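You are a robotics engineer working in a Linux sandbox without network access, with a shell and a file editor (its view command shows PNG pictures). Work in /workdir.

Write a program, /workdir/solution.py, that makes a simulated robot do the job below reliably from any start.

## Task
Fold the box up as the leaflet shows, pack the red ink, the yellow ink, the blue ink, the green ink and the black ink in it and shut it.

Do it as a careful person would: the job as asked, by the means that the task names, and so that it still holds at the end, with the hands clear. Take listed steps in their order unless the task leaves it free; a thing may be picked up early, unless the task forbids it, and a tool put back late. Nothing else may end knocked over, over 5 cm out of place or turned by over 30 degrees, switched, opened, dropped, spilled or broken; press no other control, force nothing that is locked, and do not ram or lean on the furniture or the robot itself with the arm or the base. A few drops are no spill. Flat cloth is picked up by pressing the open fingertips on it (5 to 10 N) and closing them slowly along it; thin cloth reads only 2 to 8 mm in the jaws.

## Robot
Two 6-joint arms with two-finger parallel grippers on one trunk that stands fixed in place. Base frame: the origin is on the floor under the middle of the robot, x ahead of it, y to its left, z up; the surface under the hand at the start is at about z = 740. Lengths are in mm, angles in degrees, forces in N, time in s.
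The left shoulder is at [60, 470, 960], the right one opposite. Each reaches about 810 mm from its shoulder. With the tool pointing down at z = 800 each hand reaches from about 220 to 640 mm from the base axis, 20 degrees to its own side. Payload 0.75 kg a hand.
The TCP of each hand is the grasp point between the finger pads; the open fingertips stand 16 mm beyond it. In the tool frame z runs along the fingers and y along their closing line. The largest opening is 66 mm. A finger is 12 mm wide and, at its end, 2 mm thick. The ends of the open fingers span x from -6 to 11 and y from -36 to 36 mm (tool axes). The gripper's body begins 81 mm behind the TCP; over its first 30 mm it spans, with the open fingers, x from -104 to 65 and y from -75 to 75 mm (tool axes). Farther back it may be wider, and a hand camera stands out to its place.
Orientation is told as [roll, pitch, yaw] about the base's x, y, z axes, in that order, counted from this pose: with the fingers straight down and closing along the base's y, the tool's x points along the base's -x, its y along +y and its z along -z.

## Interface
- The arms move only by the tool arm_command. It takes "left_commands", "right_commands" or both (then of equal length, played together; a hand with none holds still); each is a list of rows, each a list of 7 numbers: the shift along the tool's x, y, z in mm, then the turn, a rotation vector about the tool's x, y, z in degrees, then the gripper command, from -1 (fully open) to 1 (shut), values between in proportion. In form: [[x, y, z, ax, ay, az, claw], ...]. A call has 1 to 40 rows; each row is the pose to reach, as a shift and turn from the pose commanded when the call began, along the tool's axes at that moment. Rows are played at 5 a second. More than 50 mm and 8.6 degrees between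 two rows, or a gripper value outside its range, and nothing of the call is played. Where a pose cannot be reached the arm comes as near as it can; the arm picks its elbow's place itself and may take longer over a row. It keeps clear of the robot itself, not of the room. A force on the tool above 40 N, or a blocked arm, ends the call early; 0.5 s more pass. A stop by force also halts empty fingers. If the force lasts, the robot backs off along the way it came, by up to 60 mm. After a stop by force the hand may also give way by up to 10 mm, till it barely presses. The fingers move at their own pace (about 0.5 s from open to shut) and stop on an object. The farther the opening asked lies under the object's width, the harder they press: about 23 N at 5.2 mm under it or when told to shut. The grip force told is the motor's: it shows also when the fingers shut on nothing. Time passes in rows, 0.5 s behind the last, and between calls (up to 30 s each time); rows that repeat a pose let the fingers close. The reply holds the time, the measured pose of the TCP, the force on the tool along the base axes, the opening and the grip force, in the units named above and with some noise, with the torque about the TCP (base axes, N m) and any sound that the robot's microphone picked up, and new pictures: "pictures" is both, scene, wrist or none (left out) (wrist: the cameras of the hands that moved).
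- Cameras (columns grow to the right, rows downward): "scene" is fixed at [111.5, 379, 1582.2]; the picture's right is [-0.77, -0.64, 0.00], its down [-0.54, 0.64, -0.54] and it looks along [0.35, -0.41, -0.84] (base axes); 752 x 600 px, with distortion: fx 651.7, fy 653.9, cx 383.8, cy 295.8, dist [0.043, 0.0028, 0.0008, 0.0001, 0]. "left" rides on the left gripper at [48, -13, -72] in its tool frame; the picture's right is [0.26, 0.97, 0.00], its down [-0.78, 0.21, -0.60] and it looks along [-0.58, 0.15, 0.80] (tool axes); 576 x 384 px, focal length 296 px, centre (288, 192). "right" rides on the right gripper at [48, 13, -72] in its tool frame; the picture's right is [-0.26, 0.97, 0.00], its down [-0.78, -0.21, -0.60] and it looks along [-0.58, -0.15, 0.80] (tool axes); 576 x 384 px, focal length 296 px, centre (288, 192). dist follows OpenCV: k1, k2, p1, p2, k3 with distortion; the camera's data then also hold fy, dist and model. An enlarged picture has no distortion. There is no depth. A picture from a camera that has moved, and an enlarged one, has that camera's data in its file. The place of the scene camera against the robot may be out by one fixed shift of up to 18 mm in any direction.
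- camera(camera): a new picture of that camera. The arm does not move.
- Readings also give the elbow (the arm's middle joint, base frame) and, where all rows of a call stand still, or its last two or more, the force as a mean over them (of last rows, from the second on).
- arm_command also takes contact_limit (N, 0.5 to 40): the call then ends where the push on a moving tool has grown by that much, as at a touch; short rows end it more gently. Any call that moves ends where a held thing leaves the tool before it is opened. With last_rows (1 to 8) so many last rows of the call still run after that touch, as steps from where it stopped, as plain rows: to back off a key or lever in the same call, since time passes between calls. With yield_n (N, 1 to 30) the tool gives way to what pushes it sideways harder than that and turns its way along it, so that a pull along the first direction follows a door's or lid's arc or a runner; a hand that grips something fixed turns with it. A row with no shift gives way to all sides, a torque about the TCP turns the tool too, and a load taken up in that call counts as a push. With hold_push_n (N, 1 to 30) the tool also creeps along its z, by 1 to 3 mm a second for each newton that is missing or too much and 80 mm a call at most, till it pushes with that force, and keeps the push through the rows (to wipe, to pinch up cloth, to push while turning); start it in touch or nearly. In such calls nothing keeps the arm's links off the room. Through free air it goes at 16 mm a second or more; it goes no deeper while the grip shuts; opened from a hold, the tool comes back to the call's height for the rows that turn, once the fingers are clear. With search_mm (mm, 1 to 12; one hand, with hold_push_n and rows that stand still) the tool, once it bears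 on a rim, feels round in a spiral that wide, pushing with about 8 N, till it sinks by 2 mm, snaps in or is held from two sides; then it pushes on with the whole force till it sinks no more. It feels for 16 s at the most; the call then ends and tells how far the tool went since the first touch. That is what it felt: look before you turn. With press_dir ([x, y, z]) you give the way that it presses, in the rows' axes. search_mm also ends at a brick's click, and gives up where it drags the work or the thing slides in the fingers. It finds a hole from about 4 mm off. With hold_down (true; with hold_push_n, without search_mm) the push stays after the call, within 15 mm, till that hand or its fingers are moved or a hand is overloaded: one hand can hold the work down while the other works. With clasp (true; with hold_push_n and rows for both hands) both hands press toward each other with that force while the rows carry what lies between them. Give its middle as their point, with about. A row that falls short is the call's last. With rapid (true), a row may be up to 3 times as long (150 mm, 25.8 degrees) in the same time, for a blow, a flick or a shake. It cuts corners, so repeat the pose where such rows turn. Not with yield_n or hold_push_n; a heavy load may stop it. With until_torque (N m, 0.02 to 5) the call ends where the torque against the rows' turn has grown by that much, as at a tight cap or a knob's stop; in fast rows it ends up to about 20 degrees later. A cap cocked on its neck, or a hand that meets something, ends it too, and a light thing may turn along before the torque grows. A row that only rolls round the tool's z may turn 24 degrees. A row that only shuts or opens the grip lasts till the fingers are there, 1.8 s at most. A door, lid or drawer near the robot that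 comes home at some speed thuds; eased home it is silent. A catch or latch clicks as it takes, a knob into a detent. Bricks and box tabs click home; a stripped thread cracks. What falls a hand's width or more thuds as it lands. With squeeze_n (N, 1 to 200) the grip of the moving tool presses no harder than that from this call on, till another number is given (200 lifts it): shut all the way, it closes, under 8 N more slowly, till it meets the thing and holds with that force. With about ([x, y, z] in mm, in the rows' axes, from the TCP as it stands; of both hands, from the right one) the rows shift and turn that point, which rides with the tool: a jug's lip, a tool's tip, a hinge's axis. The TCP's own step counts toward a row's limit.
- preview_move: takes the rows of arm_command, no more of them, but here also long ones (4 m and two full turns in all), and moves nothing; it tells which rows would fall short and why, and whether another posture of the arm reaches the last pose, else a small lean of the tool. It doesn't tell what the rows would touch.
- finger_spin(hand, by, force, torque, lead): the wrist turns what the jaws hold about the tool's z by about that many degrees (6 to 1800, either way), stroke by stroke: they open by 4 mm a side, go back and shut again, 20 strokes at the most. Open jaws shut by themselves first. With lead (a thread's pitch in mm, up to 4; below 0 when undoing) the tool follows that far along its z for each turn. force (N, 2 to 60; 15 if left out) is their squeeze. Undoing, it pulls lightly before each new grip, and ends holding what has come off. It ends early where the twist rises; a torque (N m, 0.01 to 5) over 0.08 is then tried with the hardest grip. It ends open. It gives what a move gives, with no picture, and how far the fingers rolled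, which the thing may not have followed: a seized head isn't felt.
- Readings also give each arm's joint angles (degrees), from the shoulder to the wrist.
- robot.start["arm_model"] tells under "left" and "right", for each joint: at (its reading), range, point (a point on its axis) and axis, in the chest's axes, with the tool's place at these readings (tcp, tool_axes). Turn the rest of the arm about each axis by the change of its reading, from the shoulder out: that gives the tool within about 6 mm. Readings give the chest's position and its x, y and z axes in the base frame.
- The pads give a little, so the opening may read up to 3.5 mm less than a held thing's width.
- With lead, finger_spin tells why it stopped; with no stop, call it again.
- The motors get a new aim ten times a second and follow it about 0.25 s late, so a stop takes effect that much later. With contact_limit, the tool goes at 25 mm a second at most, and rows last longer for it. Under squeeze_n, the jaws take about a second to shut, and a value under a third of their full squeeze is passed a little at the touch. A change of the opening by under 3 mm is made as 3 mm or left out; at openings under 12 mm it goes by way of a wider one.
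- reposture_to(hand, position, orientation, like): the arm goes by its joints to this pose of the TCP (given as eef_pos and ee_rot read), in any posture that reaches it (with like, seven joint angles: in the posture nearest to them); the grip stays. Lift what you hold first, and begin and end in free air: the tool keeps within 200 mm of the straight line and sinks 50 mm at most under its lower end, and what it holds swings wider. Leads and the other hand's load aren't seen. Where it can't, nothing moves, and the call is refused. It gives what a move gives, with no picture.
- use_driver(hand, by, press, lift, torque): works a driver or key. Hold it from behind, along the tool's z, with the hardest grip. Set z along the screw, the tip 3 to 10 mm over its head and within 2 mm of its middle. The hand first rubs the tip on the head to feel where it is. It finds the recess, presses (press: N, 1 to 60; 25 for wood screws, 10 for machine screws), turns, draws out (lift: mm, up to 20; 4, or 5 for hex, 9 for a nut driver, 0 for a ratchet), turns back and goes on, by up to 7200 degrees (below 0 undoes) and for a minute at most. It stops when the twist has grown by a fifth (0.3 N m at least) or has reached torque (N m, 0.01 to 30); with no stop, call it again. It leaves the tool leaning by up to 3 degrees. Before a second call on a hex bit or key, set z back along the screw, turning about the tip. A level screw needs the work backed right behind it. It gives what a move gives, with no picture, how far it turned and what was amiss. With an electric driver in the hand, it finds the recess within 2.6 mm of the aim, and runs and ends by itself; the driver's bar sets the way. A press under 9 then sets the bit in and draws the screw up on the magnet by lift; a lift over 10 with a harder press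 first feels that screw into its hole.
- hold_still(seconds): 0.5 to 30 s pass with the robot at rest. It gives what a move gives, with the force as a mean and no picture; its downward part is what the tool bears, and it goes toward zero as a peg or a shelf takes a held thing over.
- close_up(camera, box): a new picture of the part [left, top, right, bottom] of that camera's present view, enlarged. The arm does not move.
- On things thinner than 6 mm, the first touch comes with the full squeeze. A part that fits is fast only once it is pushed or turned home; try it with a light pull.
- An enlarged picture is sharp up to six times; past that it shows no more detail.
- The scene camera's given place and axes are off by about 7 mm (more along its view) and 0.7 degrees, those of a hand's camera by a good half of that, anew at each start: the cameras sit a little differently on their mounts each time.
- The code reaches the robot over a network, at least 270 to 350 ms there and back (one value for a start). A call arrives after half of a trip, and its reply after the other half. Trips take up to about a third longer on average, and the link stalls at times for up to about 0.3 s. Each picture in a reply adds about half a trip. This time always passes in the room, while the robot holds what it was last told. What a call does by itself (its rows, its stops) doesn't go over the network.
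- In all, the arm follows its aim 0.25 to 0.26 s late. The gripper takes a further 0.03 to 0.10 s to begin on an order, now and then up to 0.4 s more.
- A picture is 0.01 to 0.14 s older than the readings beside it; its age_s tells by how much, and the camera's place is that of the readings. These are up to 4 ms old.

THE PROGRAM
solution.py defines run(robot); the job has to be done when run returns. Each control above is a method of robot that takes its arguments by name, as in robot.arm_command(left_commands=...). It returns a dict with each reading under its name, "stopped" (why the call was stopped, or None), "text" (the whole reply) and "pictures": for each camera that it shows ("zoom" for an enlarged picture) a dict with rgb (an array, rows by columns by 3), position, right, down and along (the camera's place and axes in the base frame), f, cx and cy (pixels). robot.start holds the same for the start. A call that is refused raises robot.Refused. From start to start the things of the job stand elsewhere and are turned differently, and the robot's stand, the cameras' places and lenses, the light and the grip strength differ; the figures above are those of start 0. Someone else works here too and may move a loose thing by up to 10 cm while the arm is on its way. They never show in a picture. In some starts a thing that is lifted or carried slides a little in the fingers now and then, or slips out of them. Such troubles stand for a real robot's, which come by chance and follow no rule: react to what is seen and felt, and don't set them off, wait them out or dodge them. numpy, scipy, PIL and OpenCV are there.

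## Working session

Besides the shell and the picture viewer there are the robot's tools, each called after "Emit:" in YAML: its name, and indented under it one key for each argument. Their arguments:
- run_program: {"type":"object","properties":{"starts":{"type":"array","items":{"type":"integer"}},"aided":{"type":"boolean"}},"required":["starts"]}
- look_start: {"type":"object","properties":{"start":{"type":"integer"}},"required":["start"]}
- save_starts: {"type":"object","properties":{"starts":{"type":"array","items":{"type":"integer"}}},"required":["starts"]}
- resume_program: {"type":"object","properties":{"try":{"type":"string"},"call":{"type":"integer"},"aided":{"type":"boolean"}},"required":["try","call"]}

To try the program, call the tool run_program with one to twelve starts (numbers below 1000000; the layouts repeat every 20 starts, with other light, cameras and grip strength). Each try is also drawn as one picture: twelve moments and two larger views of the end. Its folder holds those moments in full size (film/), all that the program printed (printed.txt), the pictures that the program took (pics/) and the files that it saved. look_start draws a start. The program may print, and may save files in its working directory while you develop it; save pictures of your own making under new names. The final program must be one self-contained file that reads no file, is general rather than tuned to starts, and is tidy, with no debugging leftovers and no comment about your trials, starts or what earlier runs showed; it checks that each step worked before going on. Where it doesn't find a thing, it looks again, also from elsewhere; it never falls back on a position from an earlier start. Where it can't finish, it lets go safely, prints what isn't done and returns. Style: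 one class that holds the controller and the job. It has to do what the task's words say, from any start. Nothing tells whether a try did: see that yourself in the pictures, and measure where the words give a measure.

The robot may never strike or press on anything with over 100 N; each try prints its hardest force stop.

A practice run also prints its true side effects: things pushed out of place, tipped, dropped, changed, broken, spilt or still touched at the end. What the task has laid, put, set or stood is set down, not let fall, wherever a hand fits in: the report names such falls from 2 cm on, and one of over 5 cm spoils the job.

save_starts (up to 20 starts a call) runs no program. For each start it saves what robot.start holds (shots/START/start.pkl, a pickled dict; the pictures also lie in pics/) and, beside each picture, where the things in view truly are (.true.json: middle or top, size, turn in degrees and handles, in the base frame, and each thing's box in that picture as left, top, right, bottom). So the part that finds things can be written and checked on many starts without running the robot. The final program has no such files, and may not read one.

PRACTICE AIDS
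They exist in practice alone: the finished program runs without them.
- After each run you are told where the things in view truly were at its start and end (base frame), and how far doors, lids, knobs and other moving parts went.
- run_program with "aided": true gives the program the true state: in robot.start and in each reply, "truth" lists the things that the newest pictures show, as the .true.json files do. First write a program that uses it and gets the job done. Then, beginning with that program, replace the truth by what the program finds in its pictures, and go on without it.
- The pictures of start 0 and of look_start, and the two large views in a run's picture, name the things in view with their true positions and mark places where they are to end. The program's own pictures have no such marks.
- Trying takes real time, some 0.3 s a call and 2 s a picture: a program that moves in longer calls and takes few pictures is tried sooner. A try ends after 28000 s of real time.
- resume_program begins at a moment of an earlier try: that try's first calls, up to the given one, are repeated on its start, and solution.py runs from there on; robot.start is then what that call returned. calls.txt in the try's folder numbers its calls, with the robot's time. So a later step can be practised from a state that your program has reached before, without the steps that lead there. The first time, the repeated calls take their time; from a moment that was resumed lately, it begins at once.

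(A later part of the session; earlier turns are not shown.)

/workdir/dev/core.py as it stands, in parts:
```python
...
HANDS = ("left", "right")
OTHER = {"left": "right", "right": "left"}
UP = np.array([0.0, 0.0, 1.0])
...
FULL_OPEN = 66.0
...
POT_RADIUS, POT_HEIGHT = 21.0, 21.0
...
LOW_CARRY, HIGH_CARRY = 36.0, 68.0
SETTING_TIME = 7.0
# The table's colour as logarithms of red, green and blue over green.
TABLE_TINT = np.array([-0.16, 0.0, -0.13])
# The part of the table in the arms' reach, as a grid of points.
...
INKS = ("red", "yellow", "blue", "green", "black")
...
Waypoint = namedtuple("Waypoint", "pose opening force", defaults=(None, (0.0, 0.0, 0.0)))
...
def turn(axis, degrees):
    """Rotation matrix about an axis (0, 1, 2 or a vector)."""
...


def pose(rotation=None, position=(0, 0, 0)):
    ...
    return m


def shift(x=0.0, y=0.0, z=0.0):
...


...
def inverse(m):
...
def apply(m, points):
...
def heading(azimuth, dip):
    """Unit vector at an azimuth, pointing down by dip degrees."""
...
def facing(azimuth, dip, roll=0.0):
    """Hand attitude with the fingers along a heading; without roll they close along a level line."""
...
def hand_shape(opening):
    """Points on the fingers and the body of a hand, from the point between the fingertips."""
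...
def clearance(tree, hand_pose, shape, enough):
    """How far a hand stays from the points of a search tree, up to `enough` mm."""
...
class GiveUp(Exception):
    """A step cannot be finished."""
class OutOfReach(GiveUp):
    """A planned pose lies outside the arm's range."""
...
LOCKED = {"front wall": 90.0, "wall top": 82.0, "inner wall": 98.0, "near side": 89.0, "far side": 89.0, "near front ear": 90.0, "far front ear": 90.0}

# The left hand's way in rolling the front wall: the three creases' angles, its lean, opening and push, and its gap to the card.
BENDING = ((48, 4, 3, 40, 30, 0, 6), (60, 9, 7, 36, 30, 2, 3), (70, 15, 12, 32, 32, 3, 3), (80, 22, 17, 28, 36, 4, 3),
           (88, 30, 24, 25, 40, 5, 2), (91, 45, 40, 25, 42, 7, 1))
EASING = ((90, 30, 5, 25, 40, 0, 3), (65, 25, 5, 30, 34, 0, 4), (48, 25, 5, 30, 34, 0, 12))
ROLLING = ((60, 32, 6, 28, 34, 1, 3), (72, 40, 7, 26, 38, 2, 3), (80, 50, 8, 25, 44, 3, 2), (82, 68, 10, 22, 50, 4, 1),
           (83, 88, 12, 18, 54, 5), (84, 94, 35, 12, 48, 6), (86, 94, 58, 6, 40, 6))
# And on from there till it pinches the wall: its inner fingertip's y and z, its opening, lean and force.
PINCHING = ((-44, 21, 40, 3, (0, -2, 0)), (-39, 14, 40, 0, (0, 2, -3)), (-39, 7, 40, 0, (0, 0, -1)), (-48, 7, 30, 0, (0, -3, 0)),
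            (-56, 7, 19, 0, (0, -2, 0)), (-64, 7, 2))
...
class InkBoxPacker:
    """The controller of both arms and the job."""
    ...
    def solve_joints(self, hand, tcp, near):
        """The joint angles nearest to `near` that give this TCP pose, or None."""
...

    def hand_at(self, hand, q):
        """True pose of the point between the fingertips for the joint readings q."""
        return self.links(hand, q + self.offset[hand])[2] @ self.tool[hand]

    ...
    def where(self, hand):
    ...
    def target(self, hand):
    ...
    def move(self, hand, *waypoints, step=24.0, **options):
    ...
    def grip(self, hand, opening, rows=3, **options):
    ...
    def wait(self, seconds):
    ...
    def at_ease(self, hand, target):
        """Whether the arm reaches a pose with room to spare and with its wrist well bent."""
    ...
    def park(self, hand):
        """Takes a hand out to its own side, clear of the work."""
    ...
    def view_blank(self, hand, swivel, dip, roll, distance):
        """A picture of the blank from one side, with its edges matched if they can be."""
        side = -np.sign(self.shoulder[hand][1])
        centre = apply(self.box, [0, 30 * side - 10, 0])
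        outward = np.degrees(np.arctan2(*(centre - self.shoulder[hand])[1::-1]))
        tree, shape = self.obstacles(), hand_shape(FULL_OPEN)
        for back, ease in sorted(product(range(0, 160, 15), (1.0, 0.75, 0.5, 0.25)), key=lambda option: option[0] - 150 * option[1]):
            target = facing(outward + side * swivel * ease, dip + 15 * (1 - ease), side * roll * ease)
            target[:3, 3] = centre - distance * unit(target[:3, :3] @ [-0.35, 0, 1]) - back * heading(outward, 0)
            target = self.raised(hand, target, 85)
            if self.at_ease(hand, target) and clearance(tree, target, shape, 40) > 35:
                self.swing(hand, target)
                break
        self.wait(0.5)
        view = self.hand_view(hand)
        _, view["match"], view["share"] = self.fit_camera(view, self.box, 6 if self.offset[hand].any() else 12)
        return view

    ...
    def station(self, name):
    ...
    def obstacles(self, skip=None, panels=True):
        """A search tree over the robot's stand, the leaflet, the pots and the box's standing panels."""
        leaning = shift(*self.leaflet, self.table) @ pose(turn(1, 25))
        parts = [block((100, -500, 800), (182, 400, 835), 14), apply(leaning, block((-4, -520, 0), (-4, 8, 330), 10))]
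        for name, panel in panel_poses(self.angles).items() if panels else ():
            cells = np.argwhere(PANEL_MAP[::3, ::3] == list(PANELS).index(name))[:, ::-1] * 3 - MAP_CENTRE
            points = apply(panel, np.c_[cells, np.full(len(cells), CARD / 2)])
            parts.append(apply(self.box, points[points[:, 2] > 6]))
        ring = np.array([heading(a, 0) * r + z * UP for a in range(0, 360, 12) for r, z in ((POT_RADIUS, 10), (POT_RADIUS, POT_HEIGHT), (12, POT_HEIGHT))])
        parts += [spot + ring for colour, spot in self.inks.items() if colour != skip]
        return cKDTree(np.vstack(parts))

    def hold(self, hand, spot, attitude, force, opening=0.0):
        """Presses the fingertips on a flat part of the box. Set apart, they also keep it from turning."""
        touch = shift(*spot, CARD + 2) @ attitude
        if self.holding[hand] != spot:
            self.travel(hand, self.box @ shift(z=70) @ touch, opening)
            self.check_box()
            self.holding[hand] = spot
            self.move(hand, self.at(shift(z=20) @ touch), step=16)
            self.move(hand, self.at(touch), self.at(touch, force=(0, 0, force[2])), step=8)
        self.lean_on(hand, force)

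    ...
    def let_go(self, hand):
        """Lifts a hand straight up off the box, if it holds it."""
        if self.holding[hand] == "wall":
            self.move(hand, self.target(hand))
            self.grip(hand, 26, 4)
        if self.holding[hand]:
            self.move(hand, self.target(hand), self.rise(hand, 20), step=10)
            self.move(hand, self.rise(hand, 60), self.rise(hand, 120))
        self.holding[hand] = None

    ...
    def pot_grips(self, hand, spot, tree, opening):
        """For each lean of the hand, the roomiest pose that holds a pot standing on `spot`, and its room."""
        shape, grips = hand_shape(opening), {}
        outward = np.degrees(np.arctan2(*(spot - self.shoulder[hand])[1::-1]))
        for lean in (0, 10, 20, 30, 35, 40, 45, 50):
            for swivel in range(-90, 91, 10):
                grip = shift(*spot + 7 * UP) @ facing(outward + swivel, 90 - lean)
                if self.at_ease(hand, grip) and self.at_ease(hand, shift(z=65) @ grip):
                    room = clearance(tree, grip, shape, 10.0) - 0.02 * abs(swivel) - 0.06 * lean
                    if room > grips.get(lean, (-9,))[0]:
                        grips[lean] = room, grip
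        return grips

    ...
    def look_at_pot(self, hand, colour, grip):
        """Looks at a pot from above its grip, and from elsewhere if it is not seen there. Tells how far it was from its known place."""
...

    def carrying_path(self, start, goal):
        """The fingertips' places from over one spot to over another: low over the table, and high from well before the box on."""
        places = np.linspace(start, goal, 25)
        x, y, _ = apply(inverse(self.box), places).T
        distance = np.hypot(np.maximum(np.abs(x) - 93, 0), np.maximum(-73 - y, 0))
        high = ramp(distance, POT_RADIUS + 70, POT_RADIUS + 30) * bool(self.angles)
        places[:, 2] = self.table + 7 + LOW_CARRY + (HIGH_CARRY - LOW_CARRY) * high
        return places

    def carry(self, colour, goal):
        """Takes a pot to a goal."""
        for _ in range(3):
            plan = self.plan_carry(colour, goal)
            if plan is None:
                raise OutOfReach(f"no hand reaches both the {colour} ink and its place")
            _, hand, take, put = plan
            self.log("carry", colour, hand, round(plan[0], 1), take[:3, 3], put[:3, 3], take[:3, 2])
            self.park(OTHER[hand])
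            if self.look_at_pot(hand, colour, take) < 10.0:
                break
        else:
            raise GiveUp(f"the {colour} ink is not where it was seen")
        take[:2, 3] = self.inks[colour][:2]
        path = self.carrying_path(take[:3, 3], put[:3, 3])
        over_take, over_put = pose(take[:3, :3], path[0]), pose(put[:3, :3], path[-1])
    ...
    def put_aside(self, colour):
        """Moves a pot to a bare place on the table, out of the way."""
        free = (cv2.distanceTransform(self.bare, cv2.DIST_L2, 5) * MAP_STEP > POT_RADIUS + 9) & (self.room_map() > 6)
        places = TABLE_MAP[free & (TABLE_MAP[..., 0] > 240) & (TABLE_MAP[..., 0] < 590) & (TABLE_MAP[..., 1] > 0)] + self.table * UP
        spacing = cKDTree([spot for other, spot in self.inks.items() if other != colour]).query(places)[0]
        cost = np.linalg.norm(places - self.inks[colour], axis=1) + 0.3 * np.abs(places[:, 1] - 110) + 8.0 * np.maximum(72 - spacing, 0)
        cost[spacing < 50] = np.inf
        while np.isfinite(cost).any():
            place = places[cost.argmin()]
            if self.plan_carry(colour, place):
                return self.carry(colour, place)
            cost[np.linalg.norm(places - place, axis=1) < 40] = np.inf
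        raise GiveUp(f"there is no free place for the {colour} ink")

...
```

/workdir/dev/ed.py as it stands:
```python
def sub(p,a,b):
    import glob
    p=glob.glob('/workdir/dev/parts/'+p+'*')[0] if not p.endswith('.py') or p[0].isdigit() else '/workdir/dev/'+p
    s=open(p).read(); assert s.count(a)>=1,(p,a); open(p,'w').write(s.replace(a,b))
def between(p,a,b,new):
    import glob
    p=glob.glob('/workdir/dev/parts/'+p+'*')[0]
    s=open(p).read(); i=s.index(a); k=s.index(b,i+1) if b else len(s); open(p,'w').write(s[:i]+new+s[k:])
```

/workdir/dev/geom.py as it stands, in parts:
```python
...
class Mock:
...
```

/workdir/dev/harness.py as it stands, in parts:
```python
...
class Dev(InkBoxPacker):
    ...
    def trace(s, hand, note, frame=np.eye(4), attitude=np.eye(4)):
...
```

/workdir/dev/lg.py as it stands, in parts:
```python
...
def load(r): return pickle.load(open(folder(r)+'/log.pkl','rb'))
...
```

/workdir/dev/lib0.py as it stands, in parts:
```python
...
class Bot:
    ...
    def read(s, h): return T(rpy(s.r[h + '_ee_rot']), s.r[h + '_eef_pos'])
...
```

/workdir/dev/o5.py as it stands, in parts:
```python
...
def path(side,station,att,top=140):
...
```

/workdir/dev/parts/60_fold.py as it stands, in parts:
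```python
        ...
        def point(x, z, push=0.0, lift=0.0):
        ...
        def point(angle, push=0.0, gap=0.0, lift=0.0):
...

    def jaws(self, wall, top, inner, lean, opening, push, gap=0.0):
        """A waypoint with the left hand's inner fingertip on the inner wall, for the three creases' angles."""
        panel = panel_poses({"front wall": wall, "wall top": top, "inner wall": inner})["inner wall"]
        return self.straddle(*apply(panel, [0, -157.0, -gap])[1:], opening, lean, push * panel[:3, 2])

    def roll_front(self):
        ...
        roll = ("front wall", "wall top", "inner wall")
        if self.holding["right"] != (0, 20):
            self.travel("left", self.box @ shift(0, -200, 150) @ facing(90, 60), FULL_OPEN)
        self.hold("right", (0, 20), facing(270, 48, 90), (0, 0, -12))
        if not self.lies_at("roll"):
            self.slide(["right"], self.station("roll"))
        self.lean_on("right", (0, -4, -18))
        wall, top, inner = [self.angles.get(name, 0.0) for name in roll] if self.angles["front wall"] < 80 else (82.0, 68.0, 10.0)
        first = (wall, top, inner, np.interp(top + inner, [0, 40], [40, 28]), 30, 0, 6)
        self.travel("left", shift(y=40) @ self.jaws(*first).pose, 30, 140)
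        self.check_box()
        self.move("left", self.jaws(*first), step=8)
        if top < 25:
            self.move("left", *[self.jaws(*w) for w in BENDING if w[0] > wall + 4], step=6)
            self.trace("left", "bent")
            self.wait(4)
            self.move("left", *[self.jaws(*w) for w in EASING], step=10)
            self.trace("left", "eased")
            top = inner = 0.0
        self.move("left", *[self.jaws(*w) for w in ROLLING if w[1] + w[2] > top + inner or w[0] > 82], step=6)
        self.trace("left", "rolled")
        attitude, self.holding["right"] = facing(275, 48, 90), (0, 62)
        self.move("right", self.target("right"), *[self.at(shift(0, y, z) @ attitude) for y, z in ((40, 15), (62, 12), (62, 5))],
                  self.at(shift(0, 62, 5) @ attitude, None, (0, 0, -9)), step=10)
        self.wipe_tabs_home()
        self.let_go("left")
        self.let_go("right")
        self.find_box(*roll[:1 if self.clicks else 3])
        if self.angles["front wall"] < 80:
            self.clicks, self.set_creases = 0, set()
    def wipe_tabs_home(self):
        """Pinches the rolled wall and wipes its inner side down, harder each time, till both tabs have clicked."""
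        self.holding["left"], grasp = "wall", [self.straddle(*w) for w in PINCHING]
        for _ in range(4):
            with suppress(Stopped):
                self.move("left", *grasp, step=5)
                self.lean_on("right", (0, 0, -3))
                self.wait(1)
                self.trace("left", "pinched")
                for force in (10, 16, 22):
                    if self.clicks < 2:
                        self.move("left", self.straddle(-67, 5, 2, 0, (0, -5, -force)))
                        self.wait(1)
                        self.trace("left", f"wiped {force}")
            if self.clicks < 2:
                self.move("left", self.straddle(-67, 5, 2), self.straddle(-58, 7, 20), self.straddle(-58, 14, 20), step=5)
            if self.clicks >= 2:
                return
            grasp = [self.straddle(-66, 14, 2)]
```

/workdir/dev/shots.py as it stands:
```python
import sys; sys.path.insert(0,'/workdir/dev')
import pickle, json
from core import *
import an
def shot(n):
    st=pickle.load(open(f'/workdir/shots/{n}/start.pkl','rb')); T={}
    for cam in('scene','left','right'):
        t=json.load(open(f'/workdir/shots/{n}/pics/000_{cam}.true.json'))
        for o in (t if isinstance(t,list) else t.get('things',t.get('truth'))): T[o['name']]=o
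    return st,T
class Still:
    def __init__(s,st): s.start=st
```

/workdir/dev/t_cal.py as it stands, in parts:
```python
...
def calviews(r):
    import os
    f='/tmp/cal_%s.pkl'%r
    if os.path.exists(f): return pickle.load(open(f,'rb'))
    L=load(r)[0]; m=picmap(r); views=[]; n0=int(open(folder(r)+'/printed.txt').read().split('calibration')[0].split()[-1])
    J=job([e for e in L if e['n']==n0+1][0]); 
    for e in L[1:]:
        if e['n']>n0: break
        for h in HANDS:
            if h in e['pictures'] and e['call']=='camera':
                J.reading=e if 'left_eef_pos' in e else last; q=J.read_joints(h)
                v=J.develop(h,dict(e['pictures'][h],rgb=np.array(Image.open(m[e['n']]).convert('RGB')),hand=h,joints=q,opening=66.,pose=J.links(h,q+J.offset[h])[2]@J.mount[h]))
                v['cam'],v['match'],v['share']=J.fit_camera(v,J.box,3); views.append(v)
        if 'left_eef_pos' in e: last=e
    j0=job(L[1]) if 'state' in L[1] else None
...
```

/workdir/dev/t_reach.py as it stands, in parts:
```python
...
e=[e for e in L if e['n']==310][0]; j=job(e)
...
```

View /workdir/shots/13/pics/000_scene.png

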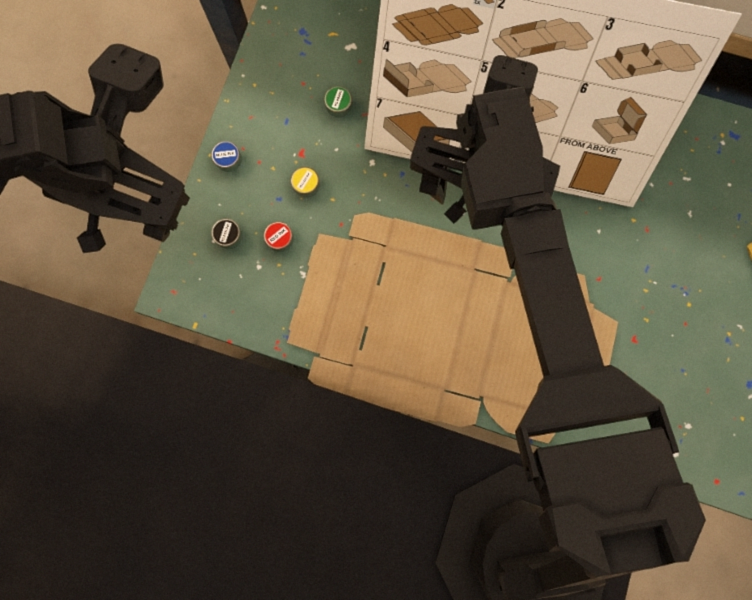

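```bash
cd /workdir; ./pr 52_9 | awk '/raise the front/,0' | head -50 | cut -c1-200; echo; ./pr 52_4 | awk '/raise the front/,0' | head -40 | cut -c1-200;  echo; ./pr 52_2 | awk '/raise the front/,0' | head -22 | cut -c1-200; cat dev/tr.py
```

```text
== 655 t1207 raise the front wall
   664 see q0.94 (358 -205 180)  e(0 0 0)  | 
   672 see q0.94 (359 -205 180)  e(0 0 0)  | 
   684 see q0.88 (348 -189 180)  e(0 1 0)  | 
   691 see q0.94 (348 -188 180)  e(0 0 0)  | 
   699 see q0.94 (348 -188 180)  e(1 -0 0)  | 
   700 down [109   3   0] F [10  6  7]  d(-1 -1 -0) 
   701 in [101   2   1] F [29 10  2]  d(-1 -1 -0) 
   702 pried [75 12 56] F [15  9  1]  d(-2 0 -0) 
   704 popped [109   1   2] F [-3 -2  2]  d(-2 -1 -0) 
   705 under [101   2   0] F [26 13  8]  d(-2 -1 -0) 
   706 top [ 3  9 87] F [16  9  1] wt=7 d(-3 1 -1) 
   712 see q0.95 (349 -188 179) fw:4 e(1 0 0)  | iw=3
== 712 t1313 raise the front wall
   718 see q0.94 (349 -188 179)  e(2 -0 0)  | 
   719 down [113   4   0] F [ 9  5 11]  d(-2 0 -0) 
   720 in [99  4  1] F [20  8  2]  d(-2 0 -0) 
   721 pried [78 10 55] F [17 10  1] fw=21 wt=21 iw=12 d(-2 0 -0) 
   723 popped [109   0   1] F [-3 -2  3] fw=6 wt=10 iw=5 d(-2 0 -0) 
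   724 under [94  4  3] F [6 4 3]  d(-2 0 -0) 
   725 top [ 2  4 85] F [18  9  1] fw=78 wt=19 iw=10 d(-2 -1 -0) 
   731 see q0.90 (349 -187 179) fw:53 e(1 0 0) fw+8 wt-11 | fw=45 wt=11 ns=86 iw=6
== 731 t1354 roll the front wall in till it clicks
   740 see q0.88 (342 -101 180)  e(1 0 1)  | fw=40
   742 bent [ 51 -58  47] F [  6 -13  11] nfe=104 fw=91 wt=33 iw=57 d(-1 -0 -1) op41/0
   744 eased [  50 -139   61] F [-7  9 -5] nfe=84 fw=52 wt=17 iw=31 d(-1 -0 -1) op35/0
   745 rolled [ 50 -65  32] F [ 6 -7 14] nfe=90 fw=88 wt=35 iw=97 fs=84 d(-1 -0 -1) op41/2
   749 pinched [ 49 -60   4] F [-1  1 -7] wt=28 iw=124 ffe=90 d(-2 -5 0) op27/24
   751 wiped 10 [ 49 -61   2] F [-5 18 15]  d(-1 -8 0) op27/28
   753 wiped 16 [ 49 -61   2] F [-3  9 20]  d(-1 -8 0) op26/29
   755 wiped 22 [ 49 -60   2] F [ 0  6 26]  d(-1 -9 0) op26/27
   759 pinched [ 49 -60   8] F [-3  4 -6] wt=25 iw=128 d(1 -10 0) op26/27
   761 wiped 10 [ 49 -60   2] F [-1  8 20]  d(-1 -11 0) op26/26
   763 wiped 16 [ 49 -61   2] F [ 2 -1 22]  d(-1 -11 0) op26/26
   765 wiped 22 [ 49 -61   2] F [ 3 -2 26]  d(-1 -11 0) op26/26
   769 pinched [ 50 -60  12] F [  5 -10  -5] iw=131 d(-2 -10 0) op26/25
   771 wiped 10 [ 49 -61   2] F [-4 10 18] wt=22 d(-3 -11 0) op25/25
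   773 wiped 16 [ 49 -61   2] F [-3 10 22] ns=89 d(-3 -11 0) op25/25
   775 wiped 22 [ 49 -61   2] F [-4 13 30]  d(-3 -11 0) op25/25
   779 pinched [ 49 -61   9] F [ 0  0 -7]  d(0 -10 0) op25/25
   781 wiped 10 [ 50 -61   2] F [ 1  1 22]  d(-1 -11 0) op25/24
   783 wiped 16 [ 49 -61   2] F [-2  9 26]  d(-1 -11 0) op25/24
   785 wiped 22 [ 49 -61   2] F [ 3  0 28]  d(-1 -11 0) op25/24
   ! 790 ['stopped in row 5 (left hand): the held thing left the tool; the commanded pose is now the measured one']
Trying to roll the front wall in till it clicks: stopped in row 5 (left hand): the held thing left the tool; the commanded pose is now the measured one
== 790 t1464 find the box again
   809 VISION q0.51 (356 -18 176) fw:72 ns:87 nfe:8 nbe:79 fs:75 ffe:1 fbe:77 e(1 0 1) nfe-78 fw+21 wt-18 iw-80 ffe-84 fs-5 lid-12 fbe-5 | nfe=86 fw=51 wt=18 iw=80 ffe=85 bw=4 fs=81 lid=12 tilt 8
Trying to find the box again: the box is not seen well enough
== 809 t1498 find the box again
   826 VISION q0.50 (356 -18 176) fw:72 ns:86 nfe:0 nbe:79 fs:75 ffe:0 fbe:76 e(1 0 1) nfe-86 fw+21 wt-18 iw-80 ffe-85 fs-6 lid-12 fbe-6 |  tilt 8

== 640 t1187 raise the front wall
   650 see q0.98 (423 -182 180)  e(1 0 0)  | 
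   658 see q0.98 (423 -182 180)  e(1 -0 0)  | 
   671 see q0.99 (349 -185 181)  e(1 -0 1)  | 
   678 see q0.98 (350 -186 181)  e(0 1 1)  | 
   686 see q0.97 (350 -184 181)  e(0 1 1)  | 
   687 down [111   2   1] F [7 4 8]  d(-0 -1 -1) 
   688 in [101   1   2] F [28 10  1]  d(-0 -1 -1) 
   689 pried [74 10 58] F [14  7  2]  d(-0 -1 -1) 
   691 popped [109   2   3] F [-4 -1  4]  d(-0 -1 -1) 
   692 under [101   2   2] F [24 10  6]  d(-0 -1 -1) 
   693 top [ 2  5 87] F [15  9  1] fw=3 d(-1 0 -2) 
   699 see q0.98 (351 -184 180) fw:0 e(-0 1 1)  | 
== 699 t1291 straighten the near side
   708 see q0.96 (351 -183 180)  e(1 1 1)  | 
   716 see q0.98 (351 -183 180)  e(1 -0 1)  | fw=-0
   729 see q0.99 (426 -182 180)  e(1 1 1)  | 
   737 see q0.99 (427 -183 180)  e(0 1 1)  | 
   743 nudged [59  1 44] F [10  8  4] ns=92 d(-0 0 -1) 
   748 see q0.98 (427 -183 180) ns:78 e(-0 1 1)  | ns=78
== 748 t1370 raise the front wall
   758 see q0.98 (427 -183 180)  e(0 1 1)  | 
   766 see q0.99 (427 -184 180)  e(1 -0 1)  | 
   779 see q0.99 (352 -185 181)  e(1 0 -0)  | 
   786 see q0.98 (353 -186 181)  e(-0 1 -0)  | 
   794 see q0.97 (354 -184 181)  e(-1 0 0)  | 
   795 down [111   0   1] F [19 10 11]  d(1 -0 -0) 
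   796 in [102   0   1] F [15  3  2]  d(1 -0 -0) 
   797 pried [80  1 58] F [19  6  2] fw=24 wt=14 iw=12 d(1 -0 -0) 
   799 popped [109   0   4] F [-4 -2  3] fw=8 wt=0 iw=0 d(1 -1 -0) 
   800 under [95  1  3] F [6 3 3]  d(1 -1 -0) 
   801 top [ 3 -2 90] F [16  7  2] fw=85 wt=6 iw=5 ffe=88 d(1 -1 -0) 
   807 see q0.96 (352 -183 181) fw:49 e(1 1 0)  | fw=48 wt=1 iw=1 ffe=84
== 807 t1475 roll the front wall in till it clicks
   816 see q0.94 (339 -99 181)  e(2 0 1)  | fw=44
   818 bent [ 52 -55  52] F [  7 -18  16] ns=75 nfe=130 fw=98 wt=52 iw=13 fs=75 d(-2 -0 -1) op41/0
   820 eased [  53 -137   61] F [-5  9 -5] nfe=84 fw=56 wt=30 iw=2 d(-2 -0 -1) op35/0
   821 rolled [ 51 -58  48] F [  9 -13  23] ns=86 nfe=112 fw=92 wt=63 iw=29 fs=86 d(-2 -1 -1) op40/2
   ! 823 ['stopped in row 6 (left hand): the force on the tool passed its limit at 40 N (the readings are from after the ']
   827 pinched [ 50 -69  32] F [ 0 -4  0] nfe=90 iw=117 ffe=90 d(-6 7 -0) op8/19

== 499 t949 raise the front wall
   508 see q0.91 (356 -207 180)  e(-0 -1 1)  | 
   516 see q0.95 (356 -208 180)  e(1 -1 1)  | 
   529 see q0.90 (347 -187 180)  e(1 -1 -0)  | 
   536 see q0.92 (348 -188 180)  e(0 -0 -0)  | 
   544 see q0.93 (347 -187 180)  e(1 -0 -0)  | 
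   545 down [110   1   0] F [5 2 8]  d(-1 0 0) 
   546 in [102   0   1] F [12  2  2]  d(-1 0 0) 
   547 pried [76 10 56] F [16  8  0]  d(-1 0 0) 
   549 popped [108  -1   1] F [-3 -2  3]  d(-1 -1 0) 
   550 under [100   0   0] F [25 11  7]  d(-1 -1 0) 
   551 top [ 4  4 88] F [16  9  2] nfe=87 fw=77 wt=18 iw=10 d(-2 0 -1) 
   557 see q0.87 (348 -187 179) fw:51 e(1 -0 0) fw+8 | fw=44 wt=10 iw=5
== 557 t1058 roll the front wall in till it clicks
   567 see q0.83 (339 -99 180)  e(-0 -0 1)  | nfe=83 fw=39
   569 bent [ 49 -58  50] F [  9 -20  13] nfe=110 fw=93 wt=54 iw=21 d(0 0 -1) op40/0
   571 eased [  48 -138   62] F [-6  8 -4] nfe=84 fw=52 wt=32 iw=11 d(0 0 -1) op34/0
   572 rolled [ 49 -70  21] F [ 6 -9  7] ns=90 nfe=90 fw=88 wt=98 iw=54 fs=90 d(0 -1 -1) op40/1
   576 pinched [ 49 -67  11] F [ 1 -3 -2] wt=71 iw=104 ffe=90 d(-2 5 -1) op12/18
   578 wiped 10 [ 48 -70   8] F [-4 17 17] wt=74 iw=106 d(-2 5 0) op8/24
   580 wiped 16 [ 48 -69   8] F [-3 14 22] wt=77 iw=103 d(-2 4 0) op8/24
   ! 582 ['heard: click, click']
import sys
from lg import *
K={'box front wall':'fw','box wall top':'wt','box inner wall':'iw','box right side':'ns','box left side':'fs','box right front ear':'nfe','box left front ear':'ffe','box right back ear':'nbe','box left back ear':'fbe','box back wall':'bw'}
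def tr(r,a,b):
    last=None
    for e in load(r)[0]:
        if a<=e['n']<=b and e.get('truth'):
            T={t['name']:t for t in e['truth']}
            s=' '.join(f"{v}={T[k]['now']:.0f}" for k,v in K.items() if k in T)
            if s!=last: print(r,e['n'],e['call'][:4],s)
            last=s
if __name__=='__main__':
    for r,a,b in eval(sys.argv[1]): tr(r,a,b)
```

```bash
cd /workdir/dev; python - <<'E'
from lg import *
import glob,re
K={'box front wall':'fw','box wall top':'wt','box inner wall':'iw','box right side':'ns','box left side':'fs','box right front ear':'nfe','box left front ear':'ffe'}
for d in sorted(glob.glob('/workdir/runs/04[67]_*')+glob.glob('/workdir/runs/052_*')):
    t=open(d+'/printed.txt').read()
    if 'roll the front' not in t: continue
    r=d.split('/')[-1]; r=f"{int(r[:3])}_{r.split('start')[1]}"
    L=load(r)[0]; byn={e['n']:e for e in L}
    t=t[t.index('roll the front'):]
    print(r)
    for m in list(re.finditer(r'(\d+) (bent|eased|rolled|pinched) (\[.*?\]) F (\[.*?\]).*(op\d+)',t))[:4]:
        n=int(m[1]); e=byn[n]; T={x['name']:x for x in e.get('truth') or []}
        if m[2]=='bent':
            T0={x['name']:x for x in byn[n-1].get('truth') or []}; print('   before',' '.join(f"{v}={T0[k]['now']:.0f}" for k,v in K.items() if k in T0))
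        if m[2]!='eased': print('  ',m[2],m[3],m[4],m[5],' '.join(f"{v}={T[k]['now']:.0f}" for k,v in K.items() if k in T))
E
```

```text
47_0
   before fw=42 wt=12 iw=6 ns=83 fs=81 nfe=84
   bent [ 48 -62  49] [  7 -15  13] op41 fw=92 wt=50 iw=31 ns=82 fs=82 nfe=108
   rolled [ 48 -76  20] [ 6 -9  6] op41 fw=88 wt=73 iw=88 ns=88 fs=88 nfe=89
   pinched [ 47 -69   7] [  3 -14   0] op9 fw=90 wt=69 iw=111 ns=88 nfe=90
47_11
   before fw=44 wt=11 iw=6 ns=80 fs=81 nfe=83
   bent [ 48 -57  51] [  8 -19  16] op41 fw=93 wt=47 iw=30 ns=80 fs=80 nfe=107
   rolled [ 48 -71  25] [ 4 -7  8] op41 fw=88 wt=60 iw=90 ns=86 fs=86 nfe=89
   pinched [ 48 -69   8] [ 1 -6 -2] op9 fw=90 wt=59 iw=120 ns=88 nfe=90 ffe=90
47_13
   before fw=47 wt=5 iw=1 ns=80 fs=80 nfe=83
   bent [ 46 -59  51] [ 10 -21  16] op41 fw=95 wt=58 iw=13 ns=78 fs=79 nfe=123
   rolled [ 45 -72  23] [ 7 -9  7] op40 fw=89 wt=98 iw=54 ns=91 fs=91 nfe=90
   pinched [ 46 -69   7] [-2 -2 -3] op8 fw=90 wt=70 iw=110 ns=88 nfe=90 ffe=90
47_17
   before fw=44 wt=11 iw=6 ns=81 fs=80 nfe=85
   bent [ 47 -60  51] [ 10 -20  15] op40 fw=94 wt=53 iw=22 ns=80 fs=80 nfe=113
   rolled [ 46 -73  23] [ 5 -6  7] op41 fw=88 wt=97 iw=52 ns=90 fs=90 nfe=90
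   pinched [ 47 -71  10] [-2  0 -1] op8 fw=90 wt=71 iw=109 ns=88 nfe=90
47_19
   before fw=42 wt=11 iw=7 ns=85 fs=80 nfe=82
   bent [ 49 -58  49] [  7 -17  10] op41 fw=92 wt=48 iw=36 ns=83 fs=82 nfe=107
   rolled [ 49 -72  19] [ 5 -9  5] op40 fw=89 wt=94 iw=66 ns=90 fs=90 nfe=90
   before fw=90 wt=76 iw=103 ns=89 fs=88 nfe=90
   bent [ 47 -87  77] [ 5 -8  2] op30 fw=90 wt=76 iw=103 ns=89 fs=89 nfe=90
47_5
   before fw=43 wt=12 iw=4 ns=80 fs=80 nfe=83
   bent [ 49 -61  50] [  9 -23  16] op41 fw=94 wt=56 iw=18 ns=80 fs=80 nfe=113
   rolled [ 48 -76  20] [ 6 -9  4] op41 fw=88 wt=88 iw=72 ns=89 fs=89 nfe=90
   pinched [ 46 -70  10] [-1 -5  0] op9 fw=90 wt=70 iw=110 ns=89 nfe=90
52_1
   before fw=48 wt=3 iw=2 ns=80 fs=81 nfe=83
   bent [ 48 -55  51] [  5 -13  13] op41 fw=93 wt=59 iw=16 ns=81 fs=81 nfe=111
   rolled [ 49 -70  20] [ 6 -8  6] op41 fw=89 wt=94 iw=61 ns=90 fs=90 nfe=90
   pinched [ 46 -67  10] [ 1 -4 -4] op8 fw=90 wt=72 iw=108 ns=88 nfe=90 ffe=90
52_10
52_14
   before fw=45 wt=8 iw=4 ns=82 fs=81 nfe=82
   bent [ 47 -58  50] [ 11 -24  17] op40 fw=93 wt=49 iw=28 ns=81 fs=80 nfe=111
   rolled [ 48 -72  21] [ 6 -8  6] op41 fw=89 wt=97 iw=56 ns=90 fs=90 nfe=90
   pinched [ 46 -68  11] [-4  5 -3] op10 fw=90 wt=70 iw=108 ns=89 nfe=90 ffe=90
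52_15
   before fw=48 wt=5 iw=2 ns=79 fs=80 nfe=82
   bent [ 48 -58  52] [  7 -16  17] op41 fw=94 wt=55 iw=17 ns=79 fs=79 nfe=115
   rolled [ 48 -71  22] [ 5 -7  8] op40 fw=89 wt=98 iw=54 ns=90 fs=90 nfe=90
   pinched [ 48 -69  10] [ 2 -4 -2] op9 fw=90 wt=71 iw=109 ns=88 nfe=90 ffe=90
52_16
52_2
   before fw=44 wt=10 iw=5 ns=80 fs=81 nfe=83
   bent [ 49 -58  50] [  9 -20  13] op40 fw=93 wt=54 iw=21 ns=81 fs=81 nfe=110
   rolled [ 49 -70  21] [ 6 -9  7] op40 fw=88 wt=98 iw=54 ns=90 fs=90 nfe=90
   pinched [ 49 -67  11] [ 1 -3 -2] op12 fw=89 wt=71 iw=104 ns=88 nfe=90 ffe=90
52_4
   before fw=51 wt=1 iw=1 ns=77 fs=80 nfe=84
   bent [ 52 -55  52] [  7 -18  16] op41 fw=98 wt=52 iw=13 ns=75 fs=75 nfe=130
   rolled [ 51 -58  48] [  9 -13  23] op40 fw=92 wt=63 iw=29 ns=86 fs=86 nfe=112
   pinched [ 50 -69  32] [ 0 -4  0] op8 fw=90 wt=62 iw=117 ns=88 nfe=90 ffe=90
52_6
   before fw=50 wt=1 iw=1 ns=80 fs=80 nfe=82
   bent [ 48 -58  51] [  9 -20  15] op41 fw=95 wt=57 iw=13 ns=78 fs=78 nfe=122
   rolled [ 49 -71  23] [ 5 -9  7] op41 fw=88 wt=98 iw=51 ns=90 fs=90 nfe=90
   pinched [ 49 -69  11] [ 2 -7 -5] op8 fw=90 wt=71 iw=109 ns=88 nfe=90 ffe=90
52_7
   before fw=44 wt=11 iw=4 ns=76 fs=80 nfe=82
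   bent [ 50 -57  51] [  8 -21  17] op41 fw=96 wt=55 iw=16 ns=78 fs=77 nfe=119
   rolled [ 50 -71  24] [ 4 -6  7] op41 fw=88 wt=97 iw=54 ns=90 fs=90 nfe=90
   pinched [ 48 -67  13] [ 2 -6 -3] op8 fw=90 wt=72 iw=108 ns=88 nfe=90 ffe=90
52_8
   before fw=44 wt=11 iw=6 ns=80 fs=80 nfe=82
   bent [ 49 -56  51] [  9 -21  17] op40 fw=94 wt=48 iw=27 ns=80 fs=80 nfe=109
   rolled [ 48 -71  19] [  6 -10   6] op40 fw=88 wt=89 iw=66 ns=89 fs=89 nfe=90
   pinched [ 46 -69  12] [ 1 -3 -4] op9 fw=90 wt=72 iw=109 ns=88 nfe=90 ffe=90
52_9
   before fw=45 wt=11 iw=6 ns=86 fs=80 nfe=84
   bent [ 51 -58  47] [  6 -13  11] op41 fw=91 wt=33 iw=57 ns=85 fs=80 nfe=104
   rolled [ 50 -65  32] [ 6 -7 14] op41 fw=88 wt=35 iw=97 ns=84 fs=84 nfe=90
   pinched [ 49 -60   4] [-1  1 -7] op27 fw=90 wt=28 iw=124 ns=86 nfe=90 ffe=90
```

```bash
cd /workdir/dev; cat > /tmp/t13.py <<'E'
import sys; sys.path.insert(0,'/workdir/dev')
import shots, geom
from core import *
from geom import Mock
st,T=shots.shot(13); j=InkBoxPacker(Mock(None,st))
print(st['arm_model']['left']['range'])
j.box=j.station('lid'); j.leaflet=(566,-70); j.angles=dict(LOCKED)
spot=np.array([601.,-33,740]); j.inks={'green':spot}
tree=j.obstacles('green')
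for hand in HANDS:
    out=np.degrees(np.arctan2(*(spot-j.shoulder[hand])[1::-1]))
    for lean in (35,40,45,50,55,60):
        row=[]
        for sw in (-40,-30,-20,-10,0):
            g=shift(*spot+7*UP)@facing(out+sw,90-lean)
            q=j.solve_joints(hand,g@inverse(j.tool[hand]),np.array([0,0,0,0,90.,0]))
            row.append('   --   ' if q is None else f"{q[1]:.1f}/{q[2]:.0f}/{q[4]:.0f}/{clearance(tree,g,hand_shape(54),20):.0f}")
        print(hand,lean,row)
import json
for n in range(20):
    st,T=shots.shot(n)
    print(n,[(c[:2],*np.round(T[c+' ink']['centre'][:2]).astype(int),int(np.linalg.norm(np.array(T[c+' ink']['centre'][:2])-[60,470]))) for c in INKS if c+' ink' in T and np.linalg.norm(np.array(T[c+' ink']['centre'][:2])-[60,470])>640])
E
python /tmp/t13.py | sed 's/np.int64//g'; diff parts_v3/60_fold.py parts/60_fold.py | head -60
```

```text
[[-175.0, 175.0], [-104.0, 70.0], [0.0, 0.0], [2.0, 178.0], [-175.0, 175.0], [-105.0, 126.0], [-175.0, 175.0]]
left 35 ['   --   ', '   --   ', '   --   ', '   --   ', '   --   ']
left 40 ['   --   ', '   --   ', '   --   ', '   --   ', '78.6/21/41/6']
left 45 ['   --   ', '   --   ', '78.2/24/39/15', '73.2/34/30/11', '71.9/37/26/7']
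left 50 ['   --   ', '   --   ', '73.8/36/30/15', '70.3/43/20/11', '69.3/45/16/8']
left 55 ['   --   ', '79.3/27/39/19', '72.1/42/25/16', '69.0/49/13/12', '68.1/51/6/9']
left 60 ['   --   ', '77.8/33/36/19', '71.6/47/23/16', '68.8/53/-12/13', '67.9/55/-3/6']
right 35 ['   --   ', '71.0/34/49/2', '66.8/42/40/1', '64.7/47/35/2', '64.0/48/33/1']
right 40 ['74.7/28/54/1', '67.7/43/41/2', '64.0/50/32/1', '62.1/55/25/2', '61.5/56/23/1']
right 45 ['71.9/37/49/2', '65.9/49/36/3', '62.5/56/26/1', '60.6/60/17/2', '60.0/62/13/2']
right 50 ['70.8/42/46/1', '65.1/54/33/2', '61.7/61/22/3', '59.8/65/11/1', '59.2/66/4/2']
right 55 ['70.6/45/45/1', '65.0/57/33/2', '61.7/65/21/1', '59.8/69/-11/1', '59.2/70/-4/3']
right 60 ['71.1/48/45/1', '65.6/60/34/3', '62.2/67/-24/2', '60.4/71/-16/1', '59.7/73/-13/1']
0 []
1 [('re', (642), (124), 677)]
2 []
3 []
4 []
5 [('ye', (635), (45), 715)]
6 []
7 [('gr', (654), (96), 701)]
8 []
9 []
10 []
11 []
12 []
13 [('gr', (601), (-33), 738)]
14 []
15 [('bl', (544), (-52), 711)]
16 [('bl', (560), (-121), 774)]
17 [('bl', (594), (-146), 815), ('bl', (537), (-29), 690)]
18 [('ye', (587), (37), 682)]
19 [('bl', (524), (-29), 681)]
43,44c43,45
<         name = SIDES[side] + " side"
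<         if self.holding["left"] == (15, -50) and not self.lies_at(name):
---
>         name, spot = SIDES[side] + " side", (0, -52)
>         self.stand_by()
>         if self.holding["left"] == spot and not self.lies_at(name, 8.0):
50c51
<         self.hold("left", (15, -50), facing(100, 53, 90), (7 * side, 0, -22))
---
>         self.hold("left", spot, facing(108, 50), (7 * side, 0, -22), 60.0)
52c53
<             self.scoop("right", name, 30, 48.3, scooping((-1, 0), 15, 0, -1), 146, 26, 15)
---
>             self.scoop("right", name, 30, 48.3, scooping((-1, 0), 15, 0, -1), 148, 26, 15)
54c55
<             self.scoop("right", name, 52, 48.3, scooping((1, 0), 12, 3, -1, 15), 145, 26, 15)
---
>             self.scoop("right", name, 42, 48.3, scooping((1, 0), 14, 3, -1, 15), 142, 26, 15)
72c73,74
<             return self.at(shift(*apply(panel, [side * (104.0 + lift), end * 112.0, -gap - 1.0])) @ attitude, opening, push * panel[:3, 2])
---
>             touch = self.at(shift(*apply(panel, [side * (104.0 + lift), end * 112.0, -gap - 1.0])) @ attitude, opening, push * panel[:3, 2])
>             return touch._replace(pose=self.within_reach("right", touch.pose)) if lift else touch
```

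```bash
cd /workdir/dev; cp -r parts parts_v4; python - <<'E'
from ed import *
sub('50','''    def hold(self, hand, spot, attitude, force, opening=0.0):''','''    def meets_leaflet(self, hand_pose, shape):
        x, y, z = (apply(hand_pose, shape) - [*self.leaflet, self.table]).T
        return np.any((y < 2.0) & (x > z * np.tan(np.radians(LEAFLET_LEAN)) - 2.0))

    def hold(self, hand, spot, attitude, force, opening=0.0):''')
sub('50','pose(turn(1, 25))','pose(turn(1, LEAFLET_LEAN))')
sub('00','SETTING_TIME = 7.0\n','SETTING_TIME = 7.0\nLEAFLET_LEAN = 25.0\n')
sub('50','''            self.move(hand, self.target(hand))
            self.grip(hand, 26, 4)
''','''            self.move(hand, self.target(hand))
            self.grip(hand, max(26.0, self.reading[hand + "_opening"] + 14), 4)
''')
sub('10','''    def hand_at(self, hand, q):''','''    def outward(self, hand, point):
        """The azimuth from a shoulder to a point."""
        return np.degrees(np.arctan2(*(point - self.shoulder[hand])[1::-1]))

    def hand_at(self, hand, q):''')
sub('30','''        outward = np.degrees(np.arctan2(*(centre - self.shoulder[hand])[1::-1]))
        tree, shape = self.obstacles(), hand_shape(FULL_OPEN)''','''        outward, tree, shape = self.outward(hand, centre), self.obstacles(), hand_shape(FULL_OPEN)''')
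sub('70','''        outward = np.degrees(np.arctan2(*(spot - self.shoulder[hand])[1::-1]))
''','')
sub('70','''facing(outward + swivel, 90 - lean)
                if self.at_ease(hand, grip) and self.at_ease(hand, shift(z=65) @ grip):''','''facing(self.outward(hand, spot) + swivel, 90 - lean)
                if self.at_ease(hand, grip) and self.at_ease(hand, shift(z=65) @ grip) and not self.meets_leaflet(grip, shape):''')
sub('70','''    def carrying_path(self''','''    def draw_out(self, colour):
        """Slides a pot that no hand can take toward the open table, with shut fingertips pressed on its top."""
        spot, tree, shape, options = self.inks[colour], self.obstacles(colour), hand_shape(0.0), []
        way = max((60.0 * heading(a, 0) for a in (150, 135, 165, 120, 180, 105, 90)),
                  key=lambda way: min(tree.query(np.linspace(spot + way / 2, spot + way, 4))[0].min(), 2.0 * POT_RADIUS))
        for hand, swivel, dip in product(HANDS, range(-40, 41, 10), (60, 52, 45, 38)):
            touch = shift(*spot + (POT_HEIGHT + 2) * UP) @ facing(self.outward(hand, spot) + swivel, dip)
            if all(self.at_ease(hand, shift(*s) @ touch) for s in (0 * UP, 50 * UP, way)) and not self.meets_leaflet(touch, shape):
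                options.append((clearance(tree, touch, shape, 20.0) + 0.1 * dip, hand, touch))
        if not options:
            raise OutOfReach(f"no hand reaches the {colour} ink")
        _, hand, touch = max(options, key=lambda option: option[0])
        self.park(OTHER[hand])
        if self.look_at_pot(hand, colour, touch) < 10.0:
            touch[:2, 3] = self.inks[colour][:2]
            self.grip(hand, 0)
            self.move(hand, shift(z=20) @ touch, step=12)
            self.move(hand, touch, Waypoint(touch, None, -7 * UP), Waypoint(shift(*way) @ touch, None, -7 * UP), shift(*way) @ touch, step=5)
            self.trace(hand, "drawn")
            self.inks[colour] = spot + way
            self.look_at_pot(hand, colour, shift(*way) @ touch)

    def carrying_path(self''')
sub('70','''            if plan is None:
                raise OutOfReach(f"no hand reaches both the {colour} ink and its place")
''','''            if plan is None:
                self.draw_out(colour)
                continue
''')
sub('70','''        raise GiveUp(f"there is no free place for the {colour} ink")''','''        self.draw_out(colour)''')
# roll
between('05','''# The left hand's way in rolling''','''# And on from there''','''# The left hand's way in rolling the front wall: the three creases' angles, its lean, opening and push,
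# its gap to the card, and how far along the inner wall it bears.
BENDING = ((48, 4, 3, 40, 30, 0, 6, 30), (60, 9, 7, 36, 30, 2, 4, 27), (70, 15, 10, 32, 32, 3, 4, 23), (80, 24, 13, 28, 36, 5, 3, 20),
           (88, 38, 16, 25, 40, 7, 2, 19), (91, 58, 20, 25, 42, 9, 1, 20))
EASING = ((90, 30, 5, 25, 40, 0, 3, 24), (65, 25, 5, 30, 34, 0, 4, 30), (48, 25, 5, 30, 34, 0, 12, 30))
ROLLING = ((60, 32, 6, 28, 34, 1, 3, 30), (72, 40, 7, 26, 38, 2, 3, 30), (80, 50, 8, 25, 44, 3, 2, 30), (82, 68, 10, 22, 50, 4, 1, 30),
           (83, 88, 12, 18, 54, 5, 0, 30), (84, 94, 35, 12, 48, 6, 0, 30), (86, 94, 58, 6, 40, 6, 0, 30))
''')
sub('60','''lean, opening, push, gap=0.0):''','''lean, opening, push, gap, along):''')
sub('60','''[0, -157.0, -gap]''','''[0, -127.0 - along, -gap]''')
sub('60','''[40, 28]), 30, 0, 6)''','''[40, 28]), 30, 0, 6, 30)''')
between('60','''        if top < 25:
''','''        attitude, self.holding["right"] =''','''        for attempt in range(3):
            if attempt:
                self.move("left", *[self.jaws(*w[:5], 0, 6, 30) for w in ROLLING[3::-1]], step=8)
            if attempt or top < 25:
                self.move("left", *[self.jaws(*w) for w in BENDING if w[0] > (70 if attempt else wall + 4)], step=6)
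                self.trace("left", "bent")
                self.wait(4)
                self.move("left", *[self.jaws(*w) for w in EASING], step=10)
                self.trace("left", "eased")
                top = inner = 0.0
            self.move("left", *[self.jaws(*w) for w in ROLLING if w[1] + w[2] > top + inner or w[0] > 82], step=6)
            self.trace("left", "rolled")
            if self.where("left")[2, 3] < self.table + 29:
                break
''')
sub('60','''                self.trace("left", "pinched")
''','''                self.trace("left", "pinched")
                if self.reading["left_opening"] > 18:
                    raise GiveUp("an ear is caught in the front wall")
''')
E
grep -n "between" ed.py; python build.py dev; sed -n '/def roll_front/,$p' parts/60_fold.py; python dry.py [13,17] v | grep -v "^==" | cut -c1-200
```

```text
5:def between(p,a,b,new):
    def roll_front(self):
        """Rolls the front wall over the ears between the left hand's fingers and wipes it down till its tabs click."""
        roll = ("front wall", "wall top", "inner wall")
        if self.holding["right"] != (0, 20):
            self.travel("left", self.box @ shift(0, -200, 150) @ facing(90, 60), FULL_OPEN)
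        self.hold("right", (0, 20), facing(270, 48, 90), (0, 0, -12))
        if not self.lies_at("roll"):
            self.slide(["right"], self.station("roll"))
        self.lean_on("right", (0, -4, -18))
        wall, top, inner = [self.angles.get(name, 0.0) for name in roll] if self.angles["front wall"] < 80 else (82.0, 68.0, 10.0)
        first = (wall, top, inner, np.interp(top + inner, [0, 40], [40, 28]), 30, 0, 6, 30)
        self.travel("left", shift(y=40) @ self.jaws(*first).pose, 30, 140)
        self.check_box()
        self.move("left", self.jaws(*first), step=8)
        for attempt in range(3):
            if attempt:
                self.move("left", *[self.jaws(*w[:5], 0, 6, 30) for w in ROLLING[3::-1]], step=8)
            if attempt or top < 25:
                self.move("left", *[self.jaws(*w) for w in BENDING if w[0] > (70 if attempt else wall + 4)], step=6)
                self.trace("left", "bent")
                self.wait(4)
                self.move("left", *[self.jaws(*w) for w in EASING], step=10)
                self.trace("left", "eased")
                top = inner = 0.0
            self.move("left", *[self.jaws(*w) for w in ROLLING if w[1] + w[2] > top + inner or w[0] > 82], step=6)
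            self.trace("left", "rolled")
            if self.where("left")[2, 3] < self.table + 29:
                break
        attitude, self.holding["right"] = facing(275, 48, 90), (0, 62)
        self.move("right", self.target("right"), *[self.at(shift(0, y, z) @ attitude) for y, z in ((40, 15), (62, 12), (62, 5))],
                  self.at(shift(0, 62, 5) @ attitude, None, (0, 0, -9)), step=10)
        self.wipe_tabs_home()
        self.let_go("left")
        self.let_go("right")
        self.find_box(*roll[:1 if self.clicks else 3])
        if self.angles["front wall"] < 80:
            self.clicks, self.set_creases = 0, set()

    def wipe_tabs_home(self):
        """Pinches the rolled wall and wipes its inner side down, harder each time, till both tabs have clicked."""
        self.holding["left"], grasp = "wall", [self.straddle(*w) for w in PINCHING]
        for _ in range(4):
            with suppress(Stopped):
                self.move("left", *grasp, step=5)
                self.lean_on("right", (0, 0, -3))
                self.wait(1)
                self.trace("left", "pinched")
                if self.reading["left_opening"] > 18:
                    raise GiveUp("an ear is caught in the front wall")
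                for force in (10, 16, 22):
                    if self.clicks < 2:
                        self.move("left", self.straddle(-67, 5, 2, 0, (0, -5, -force)))
                        self.wait(1)
                        self.trace("left", f"wiped {force}")
            if self.clicks < 2:
                self.move("left", self.straddle(-67, 5, 2), self.straddle(-58, 7, 20), self.straddle(-58, 14, 20), step=5)
            if self.clicks >= 2:
                return
            grasp = [self.straddle(-66, 14, 2)]
# 13 time 1190 [] [' green right 2.2 [549.  -3. 747.] [407.2 -53.8 750. ] [ 0.3  0.4 -0.9]', ' black right 3.7 [347.  57. 747.] [366.  -81.1 750. ] [ 0.1  0.2 -1. ]']
   34 carry red left 10.0 [367. -19. 747.] [416.  50. 747.] [ 0. -0. -1.]
   45 carry yellow left 8.8 [461. -28. 747.] [514.  50. 747.] [ 0.2 -0.3 -0.9]
   ! 218 ['heard: click, click']
   273 carry red left 8.2 [416.  50. 747.] [ 322.8 -108.3  750. ] [ 0.2 -0.3 -0.9]
   284 packed red 0.0
   284 carry yellow left 7.8 [514.  50. 747.] [ 407.2 -108.3  750. ] [ 0.4 -0.3 -0.9]
   296 packed yellow 0.0
   296 carry blue left 8.2 [462. 100. 747.] [322.8 -53.8 750. ] [ 0.1 -0.1 -1. ]
   306 packed blue 0.0
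   316 carry green right 2.2 [549.  -3. 747.] [407.2 -53.8 750. ] [ 0.3  0.4 -0.9]
   328 packed green 0.0
   328 carry black right 3.7 [347.  57. 747.] [366.  -81.1 750. ] [ 0.1  0.2 -1. ]
   338 packed black 0.0
    fold the near front ear in hands=16[56,-92,23]
    raise the back wall rlow=20[0,261,13]
# 17 time 1188 [] [' black left -0.3 [568.   2. 747.] [366.  -81.1 750. ] [ 0.4 -0.3 -0.9]']
   35 carry green left 10.0 [302. -16. 747.] [302.  48. 747.] [ 0. -0. -1.]
   46 carry black left 8.2 [537. -29. 747.] [568.   2. 747.] [ 0.3 -0.4 -0.9]
   ! 219 ['heard: click, click']
   273 carry red left 8.2 [515.  45. 747.] [ 322.8 -108.3  750. ] [ 0.2 -0.2 -0.9]
   284 packed red 0.0
   284 carry yellow left 7.8 [382.  56. 747.] [ 407.2 -108.3  750. ] [ 0.2 -0.5 -0.9]
   296 packed yellow 0.0
   296 carry blue right 5.0 [ 594. -146.  747.] [322.8 -53.8 750. ] [ 0.3  0.2 -0.9]
   309 packed blue 0.0
   309 carry green right 6.2 [302.  48. 747.] [407.2 -53.8 750. ] [ 0.  0. -1.]
   319 packed green 0.0
   319 carry black left -0.3 [568.   2. 747.] [366.  -81.1 750. ] [ 0.4 -0.3 -0.9]
   333 packed black 0.0
    cal rdq=13[83,63,106]
    fold the near front ear in hands=16[56,-92,23]
    raise the back wall rlow=20[0,261,13]
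```

```bash
cd /workdir/dev; python - <<'E'
from ed import *
sub('60','''                    raise GiveUp("an ear is caught in the front wall")
''','''                    return
''')
E
python build.py dev; python dry.py [4] | cut -c1-200
```

```text
# 4 time 1142 [] [' black left 0.0 [390.  72. 747.] [366.  -81.1 750. ] [ 0.2 -0.3 -0.9]']
    fold the near front ear in hands=16[56,-92,23]
    raise the back wall rlow=20[0,261,13]
```

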